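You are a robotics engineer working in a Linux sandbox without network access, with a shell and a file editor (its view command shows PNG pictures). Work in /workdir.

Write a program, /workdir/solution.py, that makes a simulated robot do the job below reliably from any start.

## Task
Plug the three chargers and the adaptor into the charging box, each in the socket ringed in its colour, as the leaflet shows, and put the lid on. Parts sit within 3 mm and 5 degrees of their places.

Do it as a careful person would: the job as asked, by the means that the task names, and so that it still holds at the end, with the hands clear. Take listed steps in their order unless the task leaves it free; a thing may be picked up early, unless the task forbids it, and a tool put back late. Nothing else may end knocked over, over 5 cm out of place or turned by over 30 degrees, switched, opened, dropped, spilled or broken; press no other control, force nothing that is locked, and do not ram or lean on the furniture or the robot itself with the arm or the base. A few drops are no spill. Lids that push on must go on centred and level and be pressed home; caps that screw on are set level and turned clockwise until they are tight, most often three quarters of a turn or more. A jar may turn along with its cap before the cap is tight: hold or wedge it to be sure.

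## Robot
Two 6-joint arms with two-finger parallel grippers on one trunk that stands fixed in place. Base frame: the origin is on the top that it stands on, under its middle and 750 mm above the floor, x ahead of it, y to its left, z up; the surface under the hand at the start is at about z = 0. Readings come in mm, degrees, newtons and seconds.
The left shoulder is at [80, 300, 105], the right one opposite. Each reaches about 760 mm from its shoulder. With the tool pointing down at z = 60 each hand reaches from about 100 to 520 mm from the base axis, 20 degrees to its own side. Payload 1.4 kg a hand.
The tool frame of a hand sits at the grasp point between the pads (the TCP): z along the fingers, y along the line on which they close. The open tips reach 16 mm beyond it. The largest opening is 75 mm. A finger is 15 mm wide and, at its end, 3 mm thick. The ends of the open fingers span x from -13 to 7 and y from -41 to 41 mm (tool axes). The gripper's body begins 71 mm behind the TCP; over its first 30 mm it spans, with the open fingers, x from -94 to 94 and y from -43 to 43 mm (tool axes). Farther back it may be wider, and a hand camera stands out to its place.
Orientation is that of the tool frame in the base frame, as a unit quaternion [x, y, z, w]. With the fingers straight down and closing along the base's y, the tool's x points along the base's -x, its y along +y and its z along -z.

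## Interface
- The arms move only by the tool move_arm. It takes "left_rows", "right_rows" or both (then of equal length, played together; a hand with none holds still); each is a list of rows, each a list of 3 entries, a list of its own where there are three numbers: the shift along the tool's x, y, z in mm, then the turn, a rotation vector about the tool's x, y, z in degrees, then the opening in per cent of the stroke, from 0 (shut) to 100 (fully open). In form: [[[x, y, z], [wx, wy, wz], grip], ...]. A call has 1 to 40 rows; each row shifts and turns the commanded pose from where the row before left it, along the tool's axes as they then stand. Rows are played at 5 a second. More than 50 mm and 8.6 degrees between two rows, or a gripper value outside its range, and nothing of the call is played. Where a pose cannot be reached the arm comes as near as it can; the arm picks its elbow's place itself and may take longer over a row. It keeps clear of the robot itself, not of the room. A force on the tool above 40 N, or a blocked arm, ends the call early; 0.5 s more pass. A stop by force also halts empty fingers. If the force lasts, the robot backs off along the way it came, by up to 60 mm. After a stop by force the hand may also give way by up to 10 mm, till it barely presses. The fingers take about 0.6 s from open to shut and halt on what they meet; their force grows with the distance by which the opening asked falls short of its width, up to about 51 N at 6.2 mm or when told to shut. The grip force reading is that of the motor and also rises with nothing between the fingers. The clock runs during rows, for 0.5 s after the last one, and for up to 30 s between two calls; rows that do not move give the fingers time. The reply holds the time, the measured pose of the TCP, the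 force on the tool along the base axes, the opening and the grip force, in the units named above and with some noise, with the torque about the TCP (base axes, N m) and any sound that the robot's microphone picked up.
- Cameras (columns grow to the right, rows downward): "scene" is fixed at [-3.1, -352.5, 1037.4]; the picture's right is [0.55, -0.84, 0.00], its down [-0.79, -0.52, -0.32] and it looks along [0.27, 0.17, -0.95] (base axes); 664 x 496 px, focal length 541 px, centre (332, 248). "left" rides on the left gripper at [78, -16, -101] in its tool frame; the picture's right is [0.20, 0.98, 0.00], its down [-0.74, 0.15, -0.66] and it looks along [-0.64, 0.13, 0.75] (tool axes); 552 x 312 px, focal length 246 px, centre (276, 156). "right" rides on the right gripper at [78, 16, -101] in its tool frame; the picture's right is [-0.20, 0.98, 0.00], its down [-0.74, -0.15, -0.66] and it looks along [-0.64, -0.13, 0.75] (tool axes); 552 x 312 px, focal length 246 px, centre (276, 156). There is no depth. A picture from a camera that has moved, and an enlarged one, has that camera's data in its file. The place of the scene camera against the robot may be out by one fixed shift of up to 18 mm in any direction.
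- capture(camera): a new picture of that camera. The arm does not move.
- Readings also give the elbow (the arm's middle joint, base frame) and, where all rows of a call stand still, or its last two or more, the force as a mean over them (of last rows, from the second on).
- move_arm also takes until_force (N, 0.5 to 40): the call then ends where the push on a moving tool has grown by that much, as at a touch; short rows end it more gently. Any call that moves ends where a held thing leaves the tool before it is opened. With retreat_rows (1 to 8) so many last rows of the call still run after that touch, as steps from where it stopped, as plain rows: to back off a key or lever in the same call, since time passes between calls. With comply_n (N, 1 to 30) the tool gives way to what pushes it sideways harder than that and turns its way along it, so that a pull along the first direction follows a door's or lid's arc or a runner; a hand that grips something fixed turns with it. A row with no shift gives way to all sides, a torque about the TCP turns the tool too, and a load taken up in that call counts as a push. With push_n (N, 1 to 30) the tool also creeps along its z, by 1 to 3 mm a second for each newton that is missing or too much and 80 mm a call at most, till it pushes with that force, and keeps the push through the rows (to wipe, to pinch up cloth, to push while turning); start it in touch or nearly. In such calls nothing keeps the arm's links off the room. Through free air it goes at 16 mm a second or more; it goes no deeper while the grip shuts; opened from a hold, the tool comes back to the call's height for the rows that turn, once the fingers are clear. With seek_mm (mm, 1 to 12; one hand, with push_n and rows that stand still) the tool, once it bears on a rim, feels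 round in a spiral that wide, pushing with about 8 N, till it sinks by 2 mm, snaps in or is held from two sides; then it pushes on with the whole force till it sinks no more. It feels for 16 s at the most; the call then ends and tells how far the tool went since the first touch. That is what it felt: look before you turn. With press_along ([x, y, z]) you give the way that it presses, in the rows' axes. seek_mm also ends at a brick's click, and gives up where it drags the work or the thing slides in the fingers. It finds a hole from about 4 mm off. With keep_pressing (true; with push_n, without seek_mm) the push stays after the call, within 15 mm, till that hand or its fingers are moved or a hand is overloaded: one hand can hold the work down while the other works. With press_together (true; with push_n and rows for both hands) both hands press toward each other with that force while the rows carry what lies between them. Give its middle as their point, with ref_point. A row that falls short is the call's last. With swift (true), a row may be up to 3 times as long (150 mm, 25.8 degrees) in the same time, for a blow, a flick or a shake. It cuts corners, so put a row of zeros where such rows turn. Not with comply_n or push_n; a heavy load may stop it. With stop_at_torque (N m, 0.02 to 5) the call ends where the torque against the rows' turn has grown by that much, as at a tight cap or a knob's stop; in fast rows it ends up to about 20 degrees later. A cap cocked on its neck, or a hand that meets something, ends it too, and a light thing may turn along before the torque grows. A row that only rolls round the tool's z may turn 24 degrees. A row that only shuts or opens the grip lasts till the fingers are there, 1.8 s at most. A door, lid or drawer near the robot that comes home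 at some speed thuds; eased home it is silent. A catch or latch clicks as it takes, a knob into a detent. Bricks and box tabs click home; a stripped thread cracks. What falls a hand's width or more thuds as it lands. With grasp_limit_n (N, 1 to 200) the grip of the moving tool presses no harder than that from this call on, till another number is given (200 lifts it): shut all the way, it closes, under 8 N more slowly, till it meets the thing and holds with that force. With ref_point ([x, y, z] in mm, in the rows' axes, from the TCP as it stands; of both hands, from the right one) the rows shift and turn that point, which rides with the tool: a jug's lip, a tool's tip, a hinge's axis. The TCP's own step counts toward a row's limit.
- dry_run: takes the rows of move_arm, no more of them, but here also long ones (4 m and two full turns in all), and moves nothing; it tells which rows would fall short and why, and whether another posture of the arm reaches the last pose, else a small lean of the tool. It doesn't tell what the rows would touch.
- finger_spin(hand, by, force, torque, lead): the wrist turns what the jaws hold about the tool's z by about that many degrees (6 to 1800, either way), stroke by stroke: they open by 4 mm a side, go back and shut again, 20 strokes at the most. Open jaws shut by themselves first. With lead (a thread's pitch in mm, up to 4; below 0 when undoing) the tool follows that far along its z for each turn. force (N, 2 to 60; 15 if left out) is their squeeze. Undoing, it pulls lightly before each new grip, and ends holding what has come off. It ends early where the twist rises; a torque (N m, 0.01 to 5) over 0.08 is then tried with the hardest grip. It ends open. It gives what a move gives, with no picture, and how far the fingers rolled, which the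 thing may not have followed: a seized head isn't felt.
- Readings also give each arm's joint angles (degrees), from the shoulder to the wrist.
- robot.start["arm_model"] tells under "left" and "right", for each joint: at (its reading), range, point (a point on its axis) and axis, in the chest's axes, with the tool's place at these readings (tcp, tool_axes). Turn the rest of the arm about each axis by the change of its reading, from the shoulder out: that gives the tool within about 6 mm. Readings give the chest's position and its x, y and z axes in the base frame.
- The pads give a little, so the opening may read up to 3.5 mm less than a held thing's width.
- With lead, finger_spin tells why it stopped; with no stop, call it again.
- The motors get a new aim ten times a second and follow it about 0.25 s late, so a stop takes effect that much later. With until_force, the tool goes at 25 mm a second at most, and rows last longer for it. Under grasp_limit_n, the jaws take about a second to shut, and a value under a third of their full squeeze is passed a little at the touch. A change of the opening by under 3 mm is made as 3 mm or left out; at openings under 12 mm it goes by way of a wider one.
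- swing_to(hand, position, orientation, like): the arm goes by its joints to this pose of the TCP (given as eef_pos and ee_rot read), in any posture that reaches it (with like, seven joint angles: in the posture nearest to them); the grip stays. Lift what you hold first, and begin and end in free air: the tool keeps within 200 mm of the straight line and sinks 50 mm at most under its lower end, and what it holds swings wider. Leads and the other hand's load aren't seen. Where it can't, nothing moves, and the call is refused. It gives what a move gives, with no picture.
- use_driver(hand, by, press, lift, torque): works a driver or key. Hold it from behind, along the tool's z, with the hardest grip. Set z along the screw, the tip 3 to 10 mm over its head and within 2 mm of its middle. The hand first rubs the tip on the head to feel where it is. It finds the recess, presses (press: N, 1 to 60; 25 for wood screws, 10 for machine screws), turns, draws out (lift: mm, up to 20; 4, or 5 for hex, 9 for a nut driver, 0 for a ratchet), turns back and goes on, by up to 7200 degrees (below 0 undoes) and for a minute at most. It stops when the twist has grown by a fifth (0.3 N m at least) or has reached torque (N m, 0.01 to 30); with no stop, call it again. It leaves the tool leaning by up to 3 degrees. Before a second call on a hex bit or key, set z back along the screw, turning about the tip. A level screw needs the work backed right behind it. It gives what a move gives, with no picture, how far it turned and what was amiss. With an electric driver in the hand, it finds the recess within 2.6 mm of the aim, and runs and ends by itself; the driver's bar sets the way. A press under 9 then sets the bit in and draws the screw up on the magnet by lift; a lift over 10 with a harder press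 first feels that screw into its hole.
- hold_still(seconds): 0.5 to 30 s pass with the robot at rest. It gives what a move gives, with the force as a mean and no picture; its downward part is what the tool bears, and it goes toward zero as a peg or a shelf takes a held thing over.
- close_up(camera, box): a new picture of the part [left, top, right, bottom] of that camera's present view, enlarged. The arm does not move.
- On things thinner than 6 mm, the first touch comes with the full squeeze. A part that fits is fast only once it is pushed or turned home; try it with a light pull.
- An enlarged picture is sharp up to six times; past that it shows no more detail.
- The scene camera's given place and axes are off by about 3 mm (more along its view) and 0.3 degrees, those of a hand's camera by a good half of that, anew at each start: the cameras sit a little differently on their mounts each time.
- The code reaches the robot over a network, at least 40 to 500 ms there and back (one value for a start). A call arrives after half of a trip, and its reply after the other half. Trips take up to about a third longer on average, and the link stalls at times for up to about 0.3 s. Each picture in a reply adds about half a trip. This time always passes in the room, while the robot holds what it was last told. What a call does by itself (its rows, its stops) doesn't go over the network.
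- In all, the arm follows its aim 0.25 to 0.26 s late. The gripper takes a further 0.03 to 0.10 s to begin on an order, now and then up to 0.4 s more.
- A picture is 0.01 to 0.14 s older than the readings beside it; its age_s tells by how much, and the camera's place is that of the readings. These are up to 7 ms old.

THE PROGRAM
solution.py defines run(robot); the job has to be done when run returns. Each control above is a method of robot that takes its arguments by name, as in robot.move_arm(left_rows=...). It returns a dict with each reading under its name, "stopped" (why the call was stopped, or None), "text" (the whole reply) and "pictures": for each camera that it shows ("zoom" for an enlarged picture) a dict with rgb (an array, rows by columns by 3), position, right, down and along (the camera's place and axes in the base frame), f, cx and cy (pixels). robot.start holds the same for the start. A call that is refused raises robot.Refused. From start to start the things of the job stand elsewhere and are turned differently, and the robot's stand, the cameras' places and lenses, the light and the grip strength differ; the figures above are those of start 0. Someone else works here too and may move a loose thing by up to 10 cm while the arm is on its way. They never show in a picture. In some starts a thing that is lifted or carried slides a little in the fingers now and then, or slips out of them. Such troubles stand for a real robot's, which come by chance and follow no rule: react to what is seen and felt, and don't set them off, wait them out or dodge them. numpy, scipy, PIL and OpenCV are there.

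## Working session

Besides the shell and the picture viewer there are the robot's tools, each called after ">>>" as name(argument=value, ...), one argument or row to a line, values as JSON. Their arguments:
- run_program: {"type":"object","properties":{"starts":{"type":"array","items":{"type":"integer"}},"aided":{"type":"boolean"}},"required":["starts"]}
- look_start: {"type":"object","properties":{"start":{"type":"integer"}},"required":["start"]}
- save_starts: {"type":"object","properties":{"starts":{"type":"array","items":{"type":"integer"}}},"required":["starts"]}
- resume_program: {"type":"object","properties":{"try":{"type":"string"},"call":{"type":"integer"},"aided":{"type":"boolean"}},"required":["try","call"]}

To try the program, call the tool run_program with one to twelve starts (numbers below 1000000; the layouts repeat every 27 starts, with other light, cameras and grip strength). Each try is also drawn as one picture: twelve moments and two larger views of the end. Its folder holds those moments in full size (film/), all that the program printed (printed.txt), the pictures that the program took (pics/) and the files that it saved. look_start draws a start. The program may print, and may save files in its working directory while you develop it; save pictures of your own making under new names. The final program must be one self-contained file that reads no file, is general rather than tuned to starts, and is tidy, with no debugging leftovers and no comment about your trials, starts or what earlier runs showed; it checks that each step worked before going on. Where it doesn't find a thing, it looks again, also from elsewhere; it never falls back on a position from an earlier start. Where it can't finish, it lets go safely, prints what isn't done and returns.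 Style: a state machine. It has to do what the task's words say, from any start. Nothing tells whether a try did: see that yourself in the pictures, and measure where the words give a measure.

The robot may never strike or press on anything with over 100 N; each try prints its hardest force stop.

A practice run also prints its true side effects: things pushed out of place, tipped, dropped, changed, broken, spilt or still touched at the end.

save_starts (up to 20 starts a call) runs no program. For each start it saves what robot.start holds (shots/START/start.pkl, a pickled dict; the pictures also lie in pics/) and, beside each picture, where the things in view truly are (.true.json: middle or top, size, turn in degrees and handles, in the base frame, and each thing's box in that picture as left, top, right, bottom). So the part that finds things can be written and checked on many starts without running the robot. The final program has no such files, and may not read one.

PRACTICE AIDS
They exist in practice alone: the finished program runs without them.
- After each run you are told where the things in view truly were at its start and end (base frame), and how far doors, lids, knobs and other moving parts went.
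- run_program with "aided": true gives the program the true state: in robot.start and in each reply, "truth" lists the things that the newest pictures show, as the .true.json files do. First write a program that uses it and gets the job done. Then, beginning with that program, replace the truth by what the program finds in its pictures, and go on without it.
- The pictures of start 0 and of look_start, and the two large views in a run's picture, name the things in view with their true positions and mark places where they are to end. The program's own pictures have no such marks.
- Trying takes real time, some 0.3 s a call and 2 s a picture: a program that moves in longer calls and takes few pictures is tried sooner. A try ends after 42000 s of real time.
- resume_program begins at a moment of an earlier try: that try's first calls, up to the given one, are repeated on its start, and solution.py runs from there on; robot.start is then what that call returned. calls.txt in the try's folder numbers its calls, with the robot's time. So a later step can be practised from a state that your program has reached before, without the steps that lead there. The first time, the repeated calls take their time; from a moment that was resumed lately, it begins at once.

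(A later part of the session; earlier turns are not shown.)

```bash
cd /workdir && ls && wc -l src/*.py && cat build.sh && cat src/55_eyes.py
```

```text
__pycache__
build.sh
dev
pics
runs
shots
solution.py
src
start0
view
   173 src/10_geometry.py
   120 src/30_kinematics.py
   101 src/35_things.py
   203 src/40_arm.py
   304 src/50_vision.py
   310 src/55_eyes.py
   370 src/60_planning.py
   659 src/70_job.py
  2240 total
#!/bin/bash
cd /workdir; cat src/[0-9]*.py > dev/sol.py; cat dev/sol.py "$@" > solution.py; python3 -m py_compile solution.py


# ---------------------------------------------------------------- finding things

CELL = 4.0
GRID = np.stack(np.meshgrid(np.arange(-140, 760, CELL), np.arange(-1000, 900, CELL), [0.0], indexing="ij"), -1)[:, :, 0]


def in_sight(view, height):
    """Which cells of the table a view shows well, at a height over it."""
    points = GRID + (0, 0, height)
    return view.shows(points) & (unit(view.eye - points)[..., 2] > 0.36)


def from_above(view, paint, height):
    """A paint's likeness over the table's cells, as though all lay at one height."""
    return view.sample(view.likeness(paint), view.project(GRID + (0, 0, height)))


class TableMap:
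    """Where bare wood has been seen, and where it ends at the leaflets and at the wall on the right."""

    LEAFLET_SLOPE = 0.42  # mm that a leaflet leans back for each mm of height
    AHEAD, BESIDE = 400.0, BASES["right"][1] - 120  # the arms stand in at least this much free space

    def __init__(self):
        self.bare, self.plain = np.zeros((2,) + GRID.shape[:2], bool)
        self.votes = np.zeros(GRID.shape[:2], int)  # views that show a cell bare, less those that show it plain
        self.keep_off = 12.0  # from the wall
        self.find_ends()

    def note(self, view, solids):
        """Add what a view shows; returns the cells that it shows bare."""
        seen = in_sight(view, 0)
        for block in solids:
            seen[seen] &= ~block.hides(view.eye, GRID[seen], -8.0)
        bare = ndimage.binary_opening(seen & (from_above(view, "wood", 0) > 0.5), iterations=2)
        islands, _ = ndimage.label(bare)
        bare &= np.bincount(islands.ravel())[islands] * CELL ** 2 > 6000
        plain = seen & (from_above(view, "plain", 0) > 0.5)
        self.bare |= bare
        self.plain |= plain
        self.votes += bare.astype(int) - plain
        self.find_ends()
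        return bare

    def find_ends(self):
        """Find the cells within the leaflets and the wall, and how far the wood in sight reaches."""
        x, y = GRID[..., 0], GRID[..., 1]
        wood = self.bare & (self.votes >= 0)
        wood = ndimage.binary_propagation(wood & (x < self.AHEAD), mask=wood)  # not that pictured on a leaflet
        coming = [ndimage.uniform_filter1d(cells.astype(float), 25, 0, origin=-12) for cells in (self.plain, wood)]
        upright = self.plain & ~wood & (coming[0] > 0.25) & (coming[1] < 0.08) & (x > self.AHEAD)
        feet = np.where(upright, x, x.max()).min(0)
        last_wood = np.where(wood, x, 0).max(0).clip(self.AHEAD + 40)
        feet, ends = (ndimage.minimum_filter1d(ndimage.grey_opening(ndimage.median_filter(line, 55), 45), 7)
                      for line in (feet, np.minimum(feet, last_wood)))
        self.ahead = CELL * (ndimage.distance_transform_edt(x < ends) - ndimage.distance_transform_edt(x > ends))
        rows = (x[:, 0] > 0) & (x[:, 0] < self.AHEAD)
        self.side = min(np.percentile(np.where(self.bare, y, 0)[rows].min(1), 20), self.BESIDE)
        beyond = self.plain[rows][np.abs(y[rows] - self.side + 40) < 40]
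        walled = beyond.sum() > 0.1 * beyond.size and self.side < self.BESIDE
        self.within = (x < feet - 6) & (y > (self.side + 6 if walled else -np.inf))

    def room(self, points):
        """Room for an arm: a leaflet or the wall may begin wherever the wood in sight ends."""
        cells = np.nan_to_num(points[..., :2] - points[..., 2:] * (self.LEAFLET_SLOPE, 0) - GRID[0, 0, :2]) / CELL
        ahead = ndimage.map_coordinates(self.ahead, np.moveaxis(cells, -1, 0), order=1, mode="nearest")
        return np.minimum(0.92 * ahead, points[..., 1] - self.side - self.keep_off)

    def ends_unseen(self, points):
        """Whether the wood in sight ends near some points, though nothing has been seen to stand there."""
        near = GRID[self.within & (np.linalg.norm(GRID - points.mean(0), axis=-1) < 280)]
        return bool((self.room(near) < -self.keep_off - 20).any())

    def is_bare(self, points):
        rows, columns = ((points[:, :2] - GRID[0, 0, :2]) / CELL).round().astype(int).T
        return self.bare[rows.clip(0, len(GRID) - 1), columns.clip(0, GRID.shape[1] - 1)].mean() > 0.9

    def bare_spots(self, radius):
        bare = ndimage.distance_transform_edt(ndimage.binary_closing(self.bare, iterations=2)) * CELL > radius
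        return GRID[::5, ::5][bare[::5, ::5], :2]


def likely_spots(view, thing, free, count):
    """Poses from above (x, y, yaw) at which the view's colours best match the thing's."""
    small = isinstance(thing, Plug)
    rest = thing.resting("back", 0, 0, 0) if small else np.eye(4)
    parts = [(block.paint, block.corners().min(0), block.corners().max(0), 1.0)
             for block in thing.solids(rest) if block.paint]
    parts += [(paint, np.subtract(middle, outer), np.add(middle, (outer, outer, 0)), 1.5)
              for middle, _, outer, paint in thing.marks if paint in ("blue", "pink")]
    reach = int(max(np.abs([low[:2], high[:2]]).max() for _, low, high, _ in parts) / CELL) + 9
    cells = np.moveaxis(np.mgrid[-reach:reach + 1, -reach:reach + 1], 0, -1) * CELL
    yaws = range(0, 180, 45) if small else range(0, 360 if thing.marks else 180, 5)
    matches = np.zeros((len(yaws),) + GRID.shape[:2], np.float32)
    for paint, low, high, weight in parts:
        height = high[2] * (0.7 if small else 1)
        layer = np.where(in_sight(view, height), from_above(view, paint, height), np.float32(0.05))
        for match, yaw in zip(matches, yaws):
            local = cells @ turn("z", yaw)[:2, :2]
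            beyond = np.maximum(low[:2] - local, local - high[:2]).max(-1)
            inner, rim = beyond <= 0, np.abs(beyond - (25 if small else 10)) < 6
            match += weight * cv2.filter2D(layer, -1, inner / inner.sum() - rim / rim.sum())
    best = np.where(free, matches.max(0), 0)
    if small:
        wooden = in_sight(view, 0) * np.maximum(from_above(view, "wood", 0), from_above(view, "brown", 0))
        best *= np.minimum(0.3 + 1.5 * cv2.filter2D(wooden, -1, rim / rim.sum()), 1)
    peaks = np.argwhere((best == ndimage.maximum_filter(best, 11)) & (best > 0.12))
    peaks = sorted(map(tuple, peaks), key=lambda cell: -best[cell])[:count]
    return [(*GRID[cell][:2], yaws[matches[(slice(None),) + cell].argmax()]) for cell in peaks]


class Eyes:
    """The cameras: takes views, and finds the world's things in them."""

    SURE, LIKELY, PLAUSIBLE, FAINT = 0.55, 0.46, 0.38, 0.2  # merits of a fit

    def __init__(self, link, world):
        self.link, self.world = link, world
        pictures = link.robot.start["pictures"]
        self.lenses = {name: (p["f"], (p["cx"], p["cy"]), np.array(p["rgb"].shape[1::-1])) for name, p in pictures.items()}
        self.woods = {name: wood_tone(picture["rgb"]) for name, picture in pictures.items()}
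        scene = pictures["scene"]
        axes = Rotation.from_matrix(np.c_[scene["right"], scene["down"], scene["along"]])
        self.scene_pose = pose(axes.as_matrix(), scene["position"])

    def register(self):
        """Correct the scene camera's place by where it sees the arms' feet."""
        fit = Fit(self.view("scene"), make_feet(), np.eye(4), Doubt(shift(60), 10, 0.3)).scatter(3000).polish()
        if fit.merit > 0.05:
            self.scene_pose = inverse(fit.pose) @ self.scene_pose

    def camera_pose(self, camera):
        arm = self.world.arms.get(camera)
        return arm.tool() @ arm.mount() if arm else self.scene_pose

    def view(self, camera, around=None, sharpest=3.0):
        """A new view, enlarged round some points to `sharpest` pixels a mm at the most."""
        where, (f, centre, size), box = self.camera_pose(camera), self.lenses[camera], None
        if around is not None:
            local = carry(inverse(where), around)
            pixels = (f * local[:, :2] / np.maximum(local[:, 2:], 20) + centre).clip(0, size)
            part = max((np.ptp(pixels, axis=0) / size).max(), f / abs(local[:, 2].mean()) / sharpest, 0.18)
            if part < 0.85:
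                corner = ((pixels.min(0) + pixels.max(0) - part * size) / 2).clip(0, size - part * size)
                box = np.r_[corner, corner + part * size].round().astype(int).tolist()
        fingers, balls = [], []
        for arm in self.world.arms.values():
            centres, radii = arm.balls(arm.joints(), arm.width())
            balls += [(*BASES[arm.side][:2], z, 45) for z in (30, 90)]
            if arm.side == camera:
                fingers = [carry(arm.tool(), piece) for piece in finger_outlines(arm.width())]
            else:
                balls += np.c_[centres[0], radii + 6][radii > 4].tolist()
        return View(self.link.picture(camera, box), where, self.woods[camera], fingers, balls)

    def doubt(self, camera, frame, shifts, turns):
        """Doubt about a thing in a frame of its own, with that about the camera's pose."""
        doubt = Doubt(frame, shifts, turns)
        if camera not in self.world.arms:
            return doubt.also(frame, (3, 3, 7), 0.4)
        arm = self.world.arms[camera]
        looseness = (10.0, 6.0, 3.5, 2.5, 1.8, 1.4, 1.0)[min(len(arm.sightings), 6)]
        return doubt.also(arm.tool(), 1.3 * looseness, 0.35 * looseness)

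    def others(self, thing):
        """The blocks that may hide a thing."""
        blocks = [block for other in self.world.things([thing]) for block in other.solids()
                  if other.merit > self.SURE or not isinstance(other, Plug)]
        for arm in self.world.arms.values():
            if arm.held not in (None, thing):
                blocks += arm.held.solids(arm.tool() @ arm.in_hand)
        return blocks

    def grounded(self, fit):
        """A fit's pose, slid along the line of sight till the thing rests on what lies under it."""
        thing, where, eye = fit.thing, fit.pose, fit.view.eye
        if isinstance(thing, Plug):
            seen, lowest = carry(where, thing.middle), thing.solids(where)[0].corners()[:, 2].min()
            floors = [0.0, STRIP_TOP if self.world.over_box(seen) else RAIL_TOP if where[2, 2] > 0.9 else 0.0]
            rise = min((floor - lowest for floor in floors), key=abs)
        elif where[2, 3] > BOX_HEIGHT / 2:
            return where
        else:
            seen, rise = where[:3, 3] + (0, 0, 20), -where[2, 3]
            where = standing(*where[:2, 3], heading(where), where[2, 3])
        return pose(None, (seen - eye) * rise / (seen[2] - eye[2])) @ where

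    def fit(self, camera, view, thing, start, shifts, turns):
        """An unrefined fit, doubtful about level axes through the thing's middle."""
        middle = carry(start, thing.middle)
        frame = standing(*middle[:2], heading(start), middle[2])
        return Fit(view, thing, start, self.doubt(camera, frame, shifts, turns), self.others(thing))

    def plug_guesses(self, view, plug, point, faces):
        """Resting poses of a plug whose middle lies on the ray through a point."""
        ray, holder = point - view.eye, self.world.holder

        def on_ray(height):
            return view.eye + ray * (height - view.eye[2]) / ray[2]

        floors = [0.0] + [STRIP_TOP] * self.world.over_box(on_ray(50))
        guesses = []
        for face, floor in itertools.product(faces, floors):
            spot = on_ray(carry(plug.resting(face, 0, 0, 0, floor), plug.middle)[2])
            guesses += [plug.resting(face, *spot[:2], yaw, floor) for yaw in range(0, 360, 15)]
        if len(floors) > 1:
            guesses += [shift(z=proud) @ self.world.seats(plug)[0] for proud in (0, 5, 10, 15)]
        if holder.pose is not None:
            x, y, _ = carry(inverse(holder.pose), on_ray(RAIL_TOP + plug.middle[2]))
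            if abs(y) < 25 and abs(x) < 150:
                guesses += [holder.pose @ plug.resting("bottom", x, 0, yaw, RAIL_TOP)
                            for yaw in ((0,) if plug.symmetric else (0, 180))]
        return guesses

    @staticmethod
    def proof(fit):
        """What a plug's fit gains by a whole, sharp shape, or loses where it might be any plain block."""
        (weight, sharpness), (count, pins) = fit.edges(), fit.pins()
        share = weight / fit.sketch.whole
        if count <= 8:
            return min(0.0, share - 0.45) - (0.0 if fit.pose[2, 2] > 0.9 else 0.08)
        shape = max(0.0, min(sharpness, pins + 0.1, share) - 0.78)
        return min(0.0, share - 0.45) + 0.4 * min(0.0, pins - 0.6) + shape

    def identify(self, camera, plug, point, odd_poses=False):
        """The best fit of a plug near a point, whichever way it lies."""
        view = self.view(camera, Block(point - 48, point + 48).corners(), 2.4)
        rounds = [("back",) if plug.symmetric else ("back", "front")] + [("left", "right", "top")] * odd_poses
        best = None
        for faces in rounds:
            fits = [self.fit(camera, view, plug, guess, (5, 5, 0.3), (0.5, 0.5, 6)).scatter(150)
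                    for guess in self.plug_guesses(view, plug, point, faces)]
            fits = sorted(fits, key=lambda fit: -fit.merit)[:8]
            fits = [self.fit(camera, view, plug, fit.pose, (2, 2, 0.3), (0.5, 0.5, 3)).polish() for fit in fits]
            for fit in sorted(fits, key=lambda fit: -fit.merit)[:3]:
                leaning = self.fit(camera, view, plug, fit.pose, 3, (7, 7, 4)).scatter(900).polish()
                leaning.merit -= 0.05 if self.world.room_for(plug, leaning.pose) < 8 else 0.15
                fits.append(leaning)
            for fit in fits:
                fit.merit += self.proof(fit)
            best = max(fits + [best] * bool(best), key=lambda fit: fit.merit)
            if best.merit > self.SURE:
                break
        return best

    def locate(self, camera, thing, guess, shifts, turns):
        """The fit of a big thing near a guess."""
        around = thing.corners(guess)
        view = self.view(camera, np.vstack([around + shifts * 3, around - shifts * 3]))
        return self.fit(camera, view, thing, guess, (shifts, shifts, 0.1), (0.1, 0.1, turns)).scatter(3000).polish()

    def lid_on_rim(self, camera, view):
        """The fit of a lid that has fallen onto the box, or None."""
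        lid = self.world.lid
        if lid.last_pose is None or lid.last_pose[2, 3] < BOX_HEIGHT / 2:
            return None
        fit = None
        guess = standing(*lid.last_pose[:2, 3], heading(lid.last_pose), BOX_HEIGHT)
        for shifts, turns in ((15, 8), (4, 4)):
            fit = self.fit(camera, view, lid, fit.pose if fit else guess, shifts, turns).scatter(9000).polish()
        return fit if fit.merit > self.LIKELY else None

    def search(self, camera, view, thing, odd_poses=False):
        """The best fit of a thing anywhere in a view, or None."""
        if thing is self.world.lid and (fit := self.lid_on_rim(camera, view)):
            return fit
        best = None
        free = self.world.table.within.copy()
        taken = [other.solids()[0] for other in self.world.things([thing])
                 if isinstance(other, Plug) and other.merit > self.SURE]
        for block in taken + FIXTURES[:-1]:
            free &= block.distance(GRID + (0, 0, 20)) > 5
        for place in thing.not_at:
            free &= np.linalg.norm(GRID[..., :2] - place[:2], axis=-1) > 35
        for x, y, yaw in likely_spots(view, thing, free, 6 if isinstance(thing, Plug) else 3):
            if isinstance(thing, Plug):
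                fit = self.identify(camera, thing, np.array([x, y, 0.7 * thing.size[1]]), odd_poses)
                fit.merit -= np.clip((self.world.astray(thing, (x, y)) - 300) / 400, 0, 0.2)
            else:
                fit = self.locate(camera, thing, standing(x, y, yaw), 9, 2.5)
            if fit.merit > (best.merit if best else self.PLAUSIBLE):
                best = fit
            elif fit.merit > self.FAINT:
                thing.hunches.append((fit.merit, *carry(fit.pose, thing.middle)[:2]))
            if fit.merit > self.SURE:
                break
        return best

    def track(self, camera, thing, shifts, turns, near=None):
        """The fit of a thing that should be where it was, in a view of it or of the part near a point."""
        around = thing.corners() if near is None else Block(near - 70, near + 70).corners()
        view = self.view(camera, np.vstack([around + 12, around - 12]))
        return self.fit(camera, view, thing, thing.pose, shifts, turns).scatter(900).polish()

    def held(self, arm, view, shifts, turns):
        """The fit of what an arm holds; the fingers leave it free only in their own plane."""
        doubt = Doubt(arm.tool() @ shift(z=8), (shifts, 0.7, shifts), (0.8, turns, 0.8))
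        fit = Fit(view, arm.held, arm.tool() @ arm.gripped, doubt, self.others(arm.held), True)
        return fit.scatter(int(max(900, 300 * shifts))).polish()

    @staticmethod
    def sign_of_pins(fit):
        """Above 0 where a held plug's pins are at the end that its fit has them, below 0 where they are not."""
        other = Fit(fit.view, fit.thing, fit.pose @ fit.thing.end_for_end, fit.doubt, fit.others, True)
        return sum(sign * (strength - 0.4) for sign, (count, strength) in ((1, fit.pins()), (-1, other.pins()))
                   if count > 12)
```

```bash
cd /workdir && cat dev/spotbench.py && cat src/50_vision.py
```

```text
import sys,pickle; sys.path.insert(0,'/workdir/dev')
import sol; from sol import *
S=pickle.load(open('/workdir/dev/spotset.pkl','rb')); P={p.name:p for p in make_plugs()}
FREE=GRID[...,0]<490
for blk in FIXTURES[:-1]: FREE&=blk.distance(GRID+(0,0,20))>5
def bench(names=('black','grey','pink','blue'),show=False):
    for name in names:
        ranks=[];errs=[];bad=[]
        for run,n,pic,b in S:
            if b['name']!=name: continue
            v=View(pic,b['cam'],b['wood'],b['fingers'],b['balls']); c=np.array(b['truth']['centre'])
            sp=sol.likely_spots(v,P[name],FREE,12); h=0.7*P[name].size[1]
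            at=(v.eye+(c-v.eye)*(h-v.eye[2])/(c[2]-v.eye[2]))[:2]
            d=[np.linalg.norm(np.array(s[:2])-at) for s in sp]; r=next((k for k,x in enumerate(d) if x<22),99); ranks.append(r)
            if r>2: bad.append((run,n,pic,v.project(np.array([c]+[(*s[:2],h) for s in sp[:6]]))))
        ranks=np.array(ranks); print(name,len(ranks),'first',(ranks==0).sum(),'top3',(ranks<3).sum(),'top6',(ranks<6).sum())
        if show:
            ims=[]
            for run,n,pic,px in bad[:12]:
                im=pic['rgb'][:,:,::-1].copy(); [cv2.circle(im,q.astype(int).tolist(),25 if not k else 12-k,(0,0,255) if k else (0,255,0),2) for k,q in enumerate(px)]; cv2.putText(im,f'{run} {n}',(5,15),0,.5,(0,255,255)); ims.append(cv2.resize(im,(400,226)))
            ims+=[np.zeros((226,400,3),np.uint8)]*(-len(ims)%4 if ims else 4)
            cv2.imwrite(f'/workdir/view/bad_{name}.png',np.vstack([np.hstack(ims[k:k+4]) for k in range(0,len(ims),4)]))
if __name__=='__main__': bench(show=True)
# ---------------------------------------------------------------- pictures

# Colours against the table's wood, in logarithms: the range of brightness,
# then the middle and the width of red-green and of yellow-blue.
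PAINTS = {
    "wood": ((-0.9, 0.7), (0.0, 0.06), (0.02, 0.11)),
    "blue": ((-1.1, 0.4), (-0.45, 0.15), (-0.95, 0.28)),
    "black": ((-3.0, -0.2), (-0.11, 0.08), (-0.36, 0.15)),
    "pink": ((-0.5, 0.7), (0.23, 0.10), (-0.28, 0.13)),
    "grey": ((-0.9, 0.0), (-0.14, 0.05), (-0.42, 0.11)),
    "brown": ((-1.3, 0.0), (0.21, 0.09), (0.15, 0.22)),
    "pale": ((-0.2, 0.7), (-0.06, 0.05), (-0.19, 0.08)),
    "white": ((0.3, 1.2), (-0.11, 0.05), (-0.35, 0.09)),
    "plain": ((-0.5, 0.9), (-0.10, 0.06), (-0.35, 0.11)),
}
BINS = 8  # directions of edges


def tones(rgb):
    red, green, blue = np.moveaxis(np.log(rgb + np.float32(8)), -1, 0)
    return np.stack([(red + green + blue) / 3, red - green, (red + green) / 2 - blue], -1)


def wood_tone(rgb):
    """The table's colour in a camera's picture."""
    light, red, yellow = (all_tones := tones(rgb[::3, ::3].reshape(-1, 3))).T
    wooden = (yellow > 0.25) & (yellow < 0.9) & (red > 0) & (red < 0.3) & (light > 4.2)
    return np.median(all_tones[wooden], 0) if wooden.mean() > 0.03 else np.array([4.95, 0.12, 0.38])


def contrast(change):
    """The size of a change of colour, in which hue counts for more than shade."""
    red, green, blue = np.moveaxis(change, -1, 0)
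    return np.sqrt(((red + green + blue) / 3) ** 2 + 4 * (red - green) ** 2 + ((red + green) - 2 * blue) ** 2 / 2)


class View:
    """A picture and its camera's pose; fingers and balls are parts of the robot that may be in it."""

    def __init__(self, picture, camera, wood, fingers=(), balls=()):
        self.rgb = cv2.GaussianBlur(picture["rgb"].astype(np.float32), (0, 0), 0.7)
        self.f, self.centre = picture["f"], np.array([picture["cx"], picture["cy"]]) - 0.5
        self.size = np.array(self.rgb.shape[1::-1])
        self.pose, self.eye, self.fingers, self.maps = camera, camera[:3, 3], fingers, {}
        self.clear = np.ones(self.rgb.shape[:2], np.float32)
        for piece in fingers:
            cv2.fillConvexPoly(self.clear, cv2.convexHull(self.project(piece).round().astype(np.int32)), 0.0)
        for *centre, radius in balls:
            if (depth := self.depth(centre)) > 2 * radius:
                cv2.circle(self.clear, self.project(centre).astype(int).tolist(), int(self.f * radius / depth), 0.0, -1)
        light, red, yellow = (tones(self.rgb[::4, ::4]) - wood).reshape(-1, 3).T
        wooden = (np.abs(red) < 0.06) & (np.abs(yellow) < 0.09)
        exposure = np.median(light[wooden]).clip(-0.35, 0.35) if wooden.mean() > 0.15 else 0
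        self.wood = (wood + (exposure, 0, 0)).astype(np.float32)

    def depth(self, points):
        return (points - self.eye) @ self.pose[:3, 2]

    def project(self, points):
        local = (points - self.eye) @ self.pose[:3, :3]
        return self.centre + self.f * local[..., :2] / np.maximum(local[..., 2:], 1.0)

    def inside(self, pixels, border=2):
        return ((pixels >= border) & (pixels <= self.size - 1 - border)).all(-1)

    def sample(self, image, pixels):
        """The image's values at a two-dimensional array of pixels; 0 outside."""
        return cv2.remap(image, pixels.astype(np.float32), None, cv2.INTER_LINEAR)

    def shows(self, points):
        """Which of a two-dimensional array of points lie in the picture, clear of the robot."""
        return (self.sample(self.clear, self.project(points)) > 0.9) & (self.depth(points) > 20)

    def likeness(self, paint):
        """How like a paint each pixel is, from 0 to 1."""
        if paint not in self.maps:
            light, red, yellow = np.moveaxis(tones(self.rgb) - self.wood, -1, 0)
            (darkest, lightest), reds, yellows = PAINTS[paint]
            if self.fingers:  # a hand shades what its camera sees, and sees the lamp's gleam on it
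                darkest, lightest = darkest - 0.8, lightest + 0.55
            hue = ((red - reds[0]) / reds[1]) ** 2 + ((yellow - yellows[0]) / yellows[1]) ** 2
            murk = 1 + 1.6 * np.maximum(-1.1 - light, 0)  # hue tells little in the dark
            misfit = ((light - light.clip(darkest, lightest)) / 0.15) ** 2 + hue / murk ** 2
            self.maps[paint] = 1 / (1 + (misfit / 4) ** 2)
        return self.maps[paint]

    def edge_map(self, spread):
        """For each direction, how strong an edge lies within about `spread` pixels, from 0 to 1."""
        if spread == 0 and 0 not in self.maps:
            light = cv2.GaussianBlur(self.rgb.mean(2), (0, 0), 3) + 40
            dx, dy = (cv2.Sobel(self.rgb, -1, *order, scale=1 / 4) for order in ((1, 0), (0, 1)))
            across = np.array([cv2.GaussianBlur(contrast(dx * math.cos(a) + dy * math.sin(a)) / light, (0, 0), 0.7)
                               for a in np.arange(BINS) * math.pi / BINS])
            strength = np.maximum(across - np.roll(across, BINS // 2, 0), 0) ** 2
            self.maps[0] = strength / (strength + max(0.05, 2 * np.median(across)) ** 2)
        elif spread not in self.maps:
            disc = cv2.getStructuringElement(cv2.MORPH_ELLIPSE, (spread // 2 * 2 + 1,) * 2)
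            self.maps[spread] = np.array([cv2.GaussianBlur(cv2.dilate(layer, disc), (0, 0), spread / 1.5)
                                          for layer in self.edge_map(0)])
        return self.maps[spread]


class Doubt:
    """How a pose may be off: by shifts (mm) along and turns (degrees) about a frame's axes."""

    def __init__(self, frame, shifts, turns):
        self.parts = [(frame, np.r_[np.broadcast_to(shifts, 3), np.radians(np.broadcast_to(turns, 3))])]

    def also(self, frame, shifts, turns):
        self.parts += Doubt(frame, shifts, turns).parts
        return self

    def count(self):
        return 6 * len(self.parts)

    def poses(self, start, scores):
        """The poses that lie off the start by these rows of standard scores."""
        for k, (frame, sizes) in enumerate(self.parts):
            steps = scores[:, 6 * k:6 * k + 6] * sizes
            moves = np.tile(np.eye(4), (len(steps), 1, 1))
            moves[:, :3, :3], moves[:, :3, 3] = Rotation.from_rotvec(steps[:, 3:]).as_matrix(), steps[:, :3]
            start = frame @ moves @ inverse(frame) @ start
        return start


class Sketch:
    """The edges and painted patches of a thing that a view should show, in the thing's frame."""

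    def __init__(self, view, thing, where, others, held=False):
        self.view, self.held = view, held
        eye = carry(inverse(where), view.eye)
        spacing = max(2.0, thing.spacing * min(np.linalg.norm(eye) / 400, 1))
        edges = [np.c_[rows, np.tile((0, part), (len(rows), 1))]
                 for part, rows in enumerate(block.edges(eye, spacing) for block in thing.blocks)]
        patches = [(block.paint, block.patches(eye, 3 * thing.spacing)) for block in thing.blocks if block.paint]
        for middle, inner, outer, paint in thing.marks:
            angles = np.linspace(0, 2 * math.pi, 36 if inner else 12, endpoint=False)
            rays = np.c_[np.cos(angles), np.sin(angles), np.zeros(len(angles))]
            edges += [np.c_[middle + radius * rays, np.cross(rays, (0, 0, 1)), rays, np.tile((1.5, sign, -1), (len(rays), 1))]
                      for radius, sign in ((inner, -1), (outer, 1)) if radius]
            patches += [(paint, middle + (inner + outer) / 2 * rays[::3])] * bool(paint)
        edges = np.vstack(edges)
        self.whole = edges[:, 9].sum()

        def shown(points):
            placed = carry(where, points)
            hidden = np.zeros(len(points), bool)
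            for block in thing.blocks:
                hidden |= block.hides(eye, points, 0.1 + 0.42 * block.radius)
            for block in others:
                hidden |= block.hides(view.eye, placed, 0.1)
            for piece in view.fingers if held else ():
                hidden |= covered(ConvexHull(piece).equations, view.eye, placed, 2.2)
            return ~hidden

        edges = edges[view.inside(view.project(carry(where, edges[:, :3])), -50)]
        edges = edges[shown(edges[:, :3])]
        self.points, self.directions, self.outward = edges[:, :3], edges[:, 3:6], edges[:, 6:9]
        self.weights, self.signs, self.parts = edges[:, 9:].T  # a sign tells the lighter side
        outline = (self.parts == 0) & (self.weights == 1) & (isinstance(thing, Plug) and not held)
        self.halo = (thing.name, self.points[outline] + 4 * self.outward[outline])
        self.patches = [(paint, points[shown(points)]) for paint, points in patches if len(points)]
        self.place(where)

    def place(self, where):
        """Find the edges' pixels and outward normals in the picture."""
        self.pixels = self.view.project(carry(where, self.points))
        along, out = (self.view.project(carry(where, self.points + step / 10)) - self.pixels
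                      for step in (self.directions, self.outward))
        self.normals = unit(along[:, ::-1] * (-1, 1))
        self.normals *= np.where((self.normals * out).sum(1, keepdims=True) < 0, -1, 1)
        self.scales = self.view.f / np.maximum(self.view.depth(carry(where, self.points)), 1.0)  # pixels a mm

    def look_up(self, points, poses):
        """Rows and columns of the points under each pose, and which of them can be seen."""
        pixels = self.view.project(carry(poses, points))
        columns, rows = np.moveaxis(pixels.round().clip(0, self.view.size - 1).astype(int), -1, 0)
        return rows, columns, self.view.inside(pixels) * (1.0 if self.held else self.view.clear[rows, columns])

    def strength(self, poses, spread, pick):
        """For each pose: the weight of the picked edges that are in sight, and their mean strength."""
        bins = np.round(np.arctan2(*self.normals[pick].T[::-1]) * BINS / math.pi).astype(int) % BINS
        rows, columns, seen = self.look_up(self.points[pick], poses)
        seen = seen * self.weights[pick]
        return seen.sum(1), (self.view.edge_map(spread)[bins, rows, columns] * seen).sum(1) / (seen.sum(1) + 1e-6)

    def likeness(self, poses, patches, unseen=0.0):
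        """For each pose: how like their paints the patches in sight are."""
        likes, counts = np.zeros((2, len(poses)))
        for paint, points in patches:
            if len(points):
                rows, columns, seen = self.look_up(points[::1 + len(points) // 40], poses)
                likes += (self.view.likeness(paint)[rows, columns] * seen).sum(1) / (seen.sum(1) + 1)
                counts += seen.sum(1) / (seen.sum(1) + 1)
        return (likes + 0.01 * unseen) / (counts + 0.01)

    def merit(self, poses, spread, every=1):
        """How well each pose explains the picture: near 0.8 at best, near 0 by chance."""
        weight, strength = self.strength(poses, spread, slice(None, None, every))
        halo = self.likeness(poses, [self.halo]) * (0.25 if self.view.fingers else 0.5)
        colour = 0.5 * (self.likeness(poses, self.patches, 0.5) - 0.5) - halo
        return (every * weight / self.whole) ** 0.35 * (strength - 0.3 + colour)

    def slopes(self, doubt, start, scores):
        """How the edges' pixels move with the doubt's scores: (edges, 2, scores)."""
        poses = doubt.poses(start, np.vstack([scores, scores + 1e-3 * np.eye(len(scores))]))
        pixels = self.view.project(carry(poses, self.points))
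        return np.moveaxis(pixels[1:] - pixels[0], 0, -1) / 1e-3

    def search(self, reach):
        """How far along its normal each edge truly lies, in pixels, and how clear it is."""
        view = self.view
        steps = np.arange(-reach - 1, reach + 1.01, 0.25)
        lines = self.pixels[:, None] + steps[:, None] * self.normals[:, None]
        beside = (self.normals[:, ::-1] * (-1, 1) * np.where(self.signs == 0, 1.3, 0.5)[:, None])[:, None]
        colours = sum(view.sample(view.rgb, lines + k * beside) for k in (-1, 0, 1)) / 3
        lightest = colours.min(2)
        change = np.where(self.signs[:, None] == 0, contrast(colours[:, 6:] - colours[:, :-6]),
                          self.signs[:, None] * (lightest[:, 6:] - lightest[:, :-6]))
        change = change / (colours.mean((1, 2))[:, None] + 40)
        before, middle, after, steps = change[:, :-2], change[:, 1:-1], change[:, 2:], steps[4:-4]
        peaks = np.maximum(middle, 0) * (middle >= before) * (middle > after)
        best = (np.sqrt(peaks) * np.exp(-0.5 * (steps / reach) ** 2)).argmax(1)
        before, middle, after, peaks = (a[np.arange(len(best)), best] for a in (before, middle, after, peaks))
        found = steps[best] + 0.125 * ((before - after) / (before + after - 2 * middle - 1e-9)).clip(-1, 1)
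        usable = view.inside(lines[:, [0, -1]]).all(1)
        if not self.held:
            usable &= view.sample(view.clear, lines[:, ::4]).min(1) > 0.5
        return found, usable * peaks ** 2 / (peaks ** 2 + 0.06 ** 2)


class Fit:
    """A thing's pose that best explains a view, starting from a guess with its doubt."""

    def __init__(self, view, thing, start, doubt, others=(), held=False):
        self.view, self.thing, self.start, self.doubt = view, thing, start, doubt
        self.others, self.held = others, held
        self.scores, self.pose = np.zeros(doubt.count()), start
        self.sketch = self.sketched()
        self.merit = -1.0

    def sketched(self):
        return Sketch(self.view, self.thing, self.pose, self.others, self.held)

    def adopt(self, scores):
        self.scores, self.pose = scores, self.doubt.poses(self.start, scores[None])[0]

    def scatter(self, tries):
        """Search the whole doubt at random, then ever nearer to the best tries."""
        sketch, count = self.sketch, self.doubt.count()
        shown = self.view.inside(sketch.pixels, -20)
        if shown.sum() < 8:
            return self
        slopes = sketch.slopes(self.doubt, self.start, self.scores)[shown].reshape(-1, count)
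        stiffness = slopes.T @ slopes / len(slopes)
        spread = 2 ** round(np.clip(math.log2(math.sqrt(np.trace(stiffness)) / 3 + 1e-3), 1, 3))
        chance = np.random.default_rng(0)
        scores = np.vstack([self.scores, 1.2 * chance.standard_normal((tries, count))])
        for size in (spread, spread, max(2, spread // 2), 2):
            merits = sketch.merit(self.doubt.poses(self.start, scores), size, 1 + len(sketch.points) // 150)
            merits = merits - 0.004 * (scores ** 2).sum(1)
            leaders = scores[np.argsort(-merits)[:2 + tries // 300]]
            narrow = np.linalg.cholesky(np.linalg.inv(4 * np.eye(count) + 6 * stiffness / size ** 2))
            jitter = chance.standard_normal((len(leaders), 60, count)) @ narrow.T
            scores = np.vstack([leaders, (leaders[:, None] + jitter).reshape(-1, count)])
        self.adopt(leaders[0])
        self.merit = merits.max()
        return self

    def polish(self):
        """Draw the model's edges onto the picture's by robust least squares."""
        for round_, reach in enumerate((4, 3, 3, 2, 2, 1.5, 1.5)):
            if round_ in (0, 3):
                self.sketch = self.sketched()
            sketch = self.sketch
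            if len(sketch.points) < 8:
                return self
            sketch.place(self.pose)
            found, clear = sketch.search(reach)
            slopes = np.einsum("ni,nik->nk", sketch.normals, sketch.slopes(self.doubt, self.start, self.scores))
            noise = np.hypot(0.6, 0.4 * sketch.scales)
            step = np.zeros(len(self.scores))
            for _ in range(4):
                misses = found - slopes @ step
                weights = sketch.weights * clear / (1 + (misses / (0.5 * reach)) ** 2) ** 2 / noise ** 2
                step = np.linalg.solve(slopes.T @ (slopes * weights[:, None]) + np.eye(len(step)),
                                       slopes.T @ (weights * found) - self.scores)
            self.adopt(self.scores + step)
        sketch.place(self.pose)
        self.merit = sketch.merit(self.pose[None], 0)[0] - 0.002 * self.scores @ self.scores
        return self

    def edges(self):
        """The weight of the edges in sight, and their strength."""
        return [value[0] for value in self.sketch.strength(self.pose[None], 0, slice(None))]

    def made_out(self):
        """Whether a thing that was expected near here shows, if only in part."""
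        weight, strength = self.edges()
        return self.merit > 0.3 or (weight > 25 and strength > 0.57)

    def pins(self):
        """How many edge points of a plug's pins are in sight, and their strength."""
        return [value[0] for value in self.sketch.strength(self.pose[None], 0, self.sketch.parts > 0)]
```

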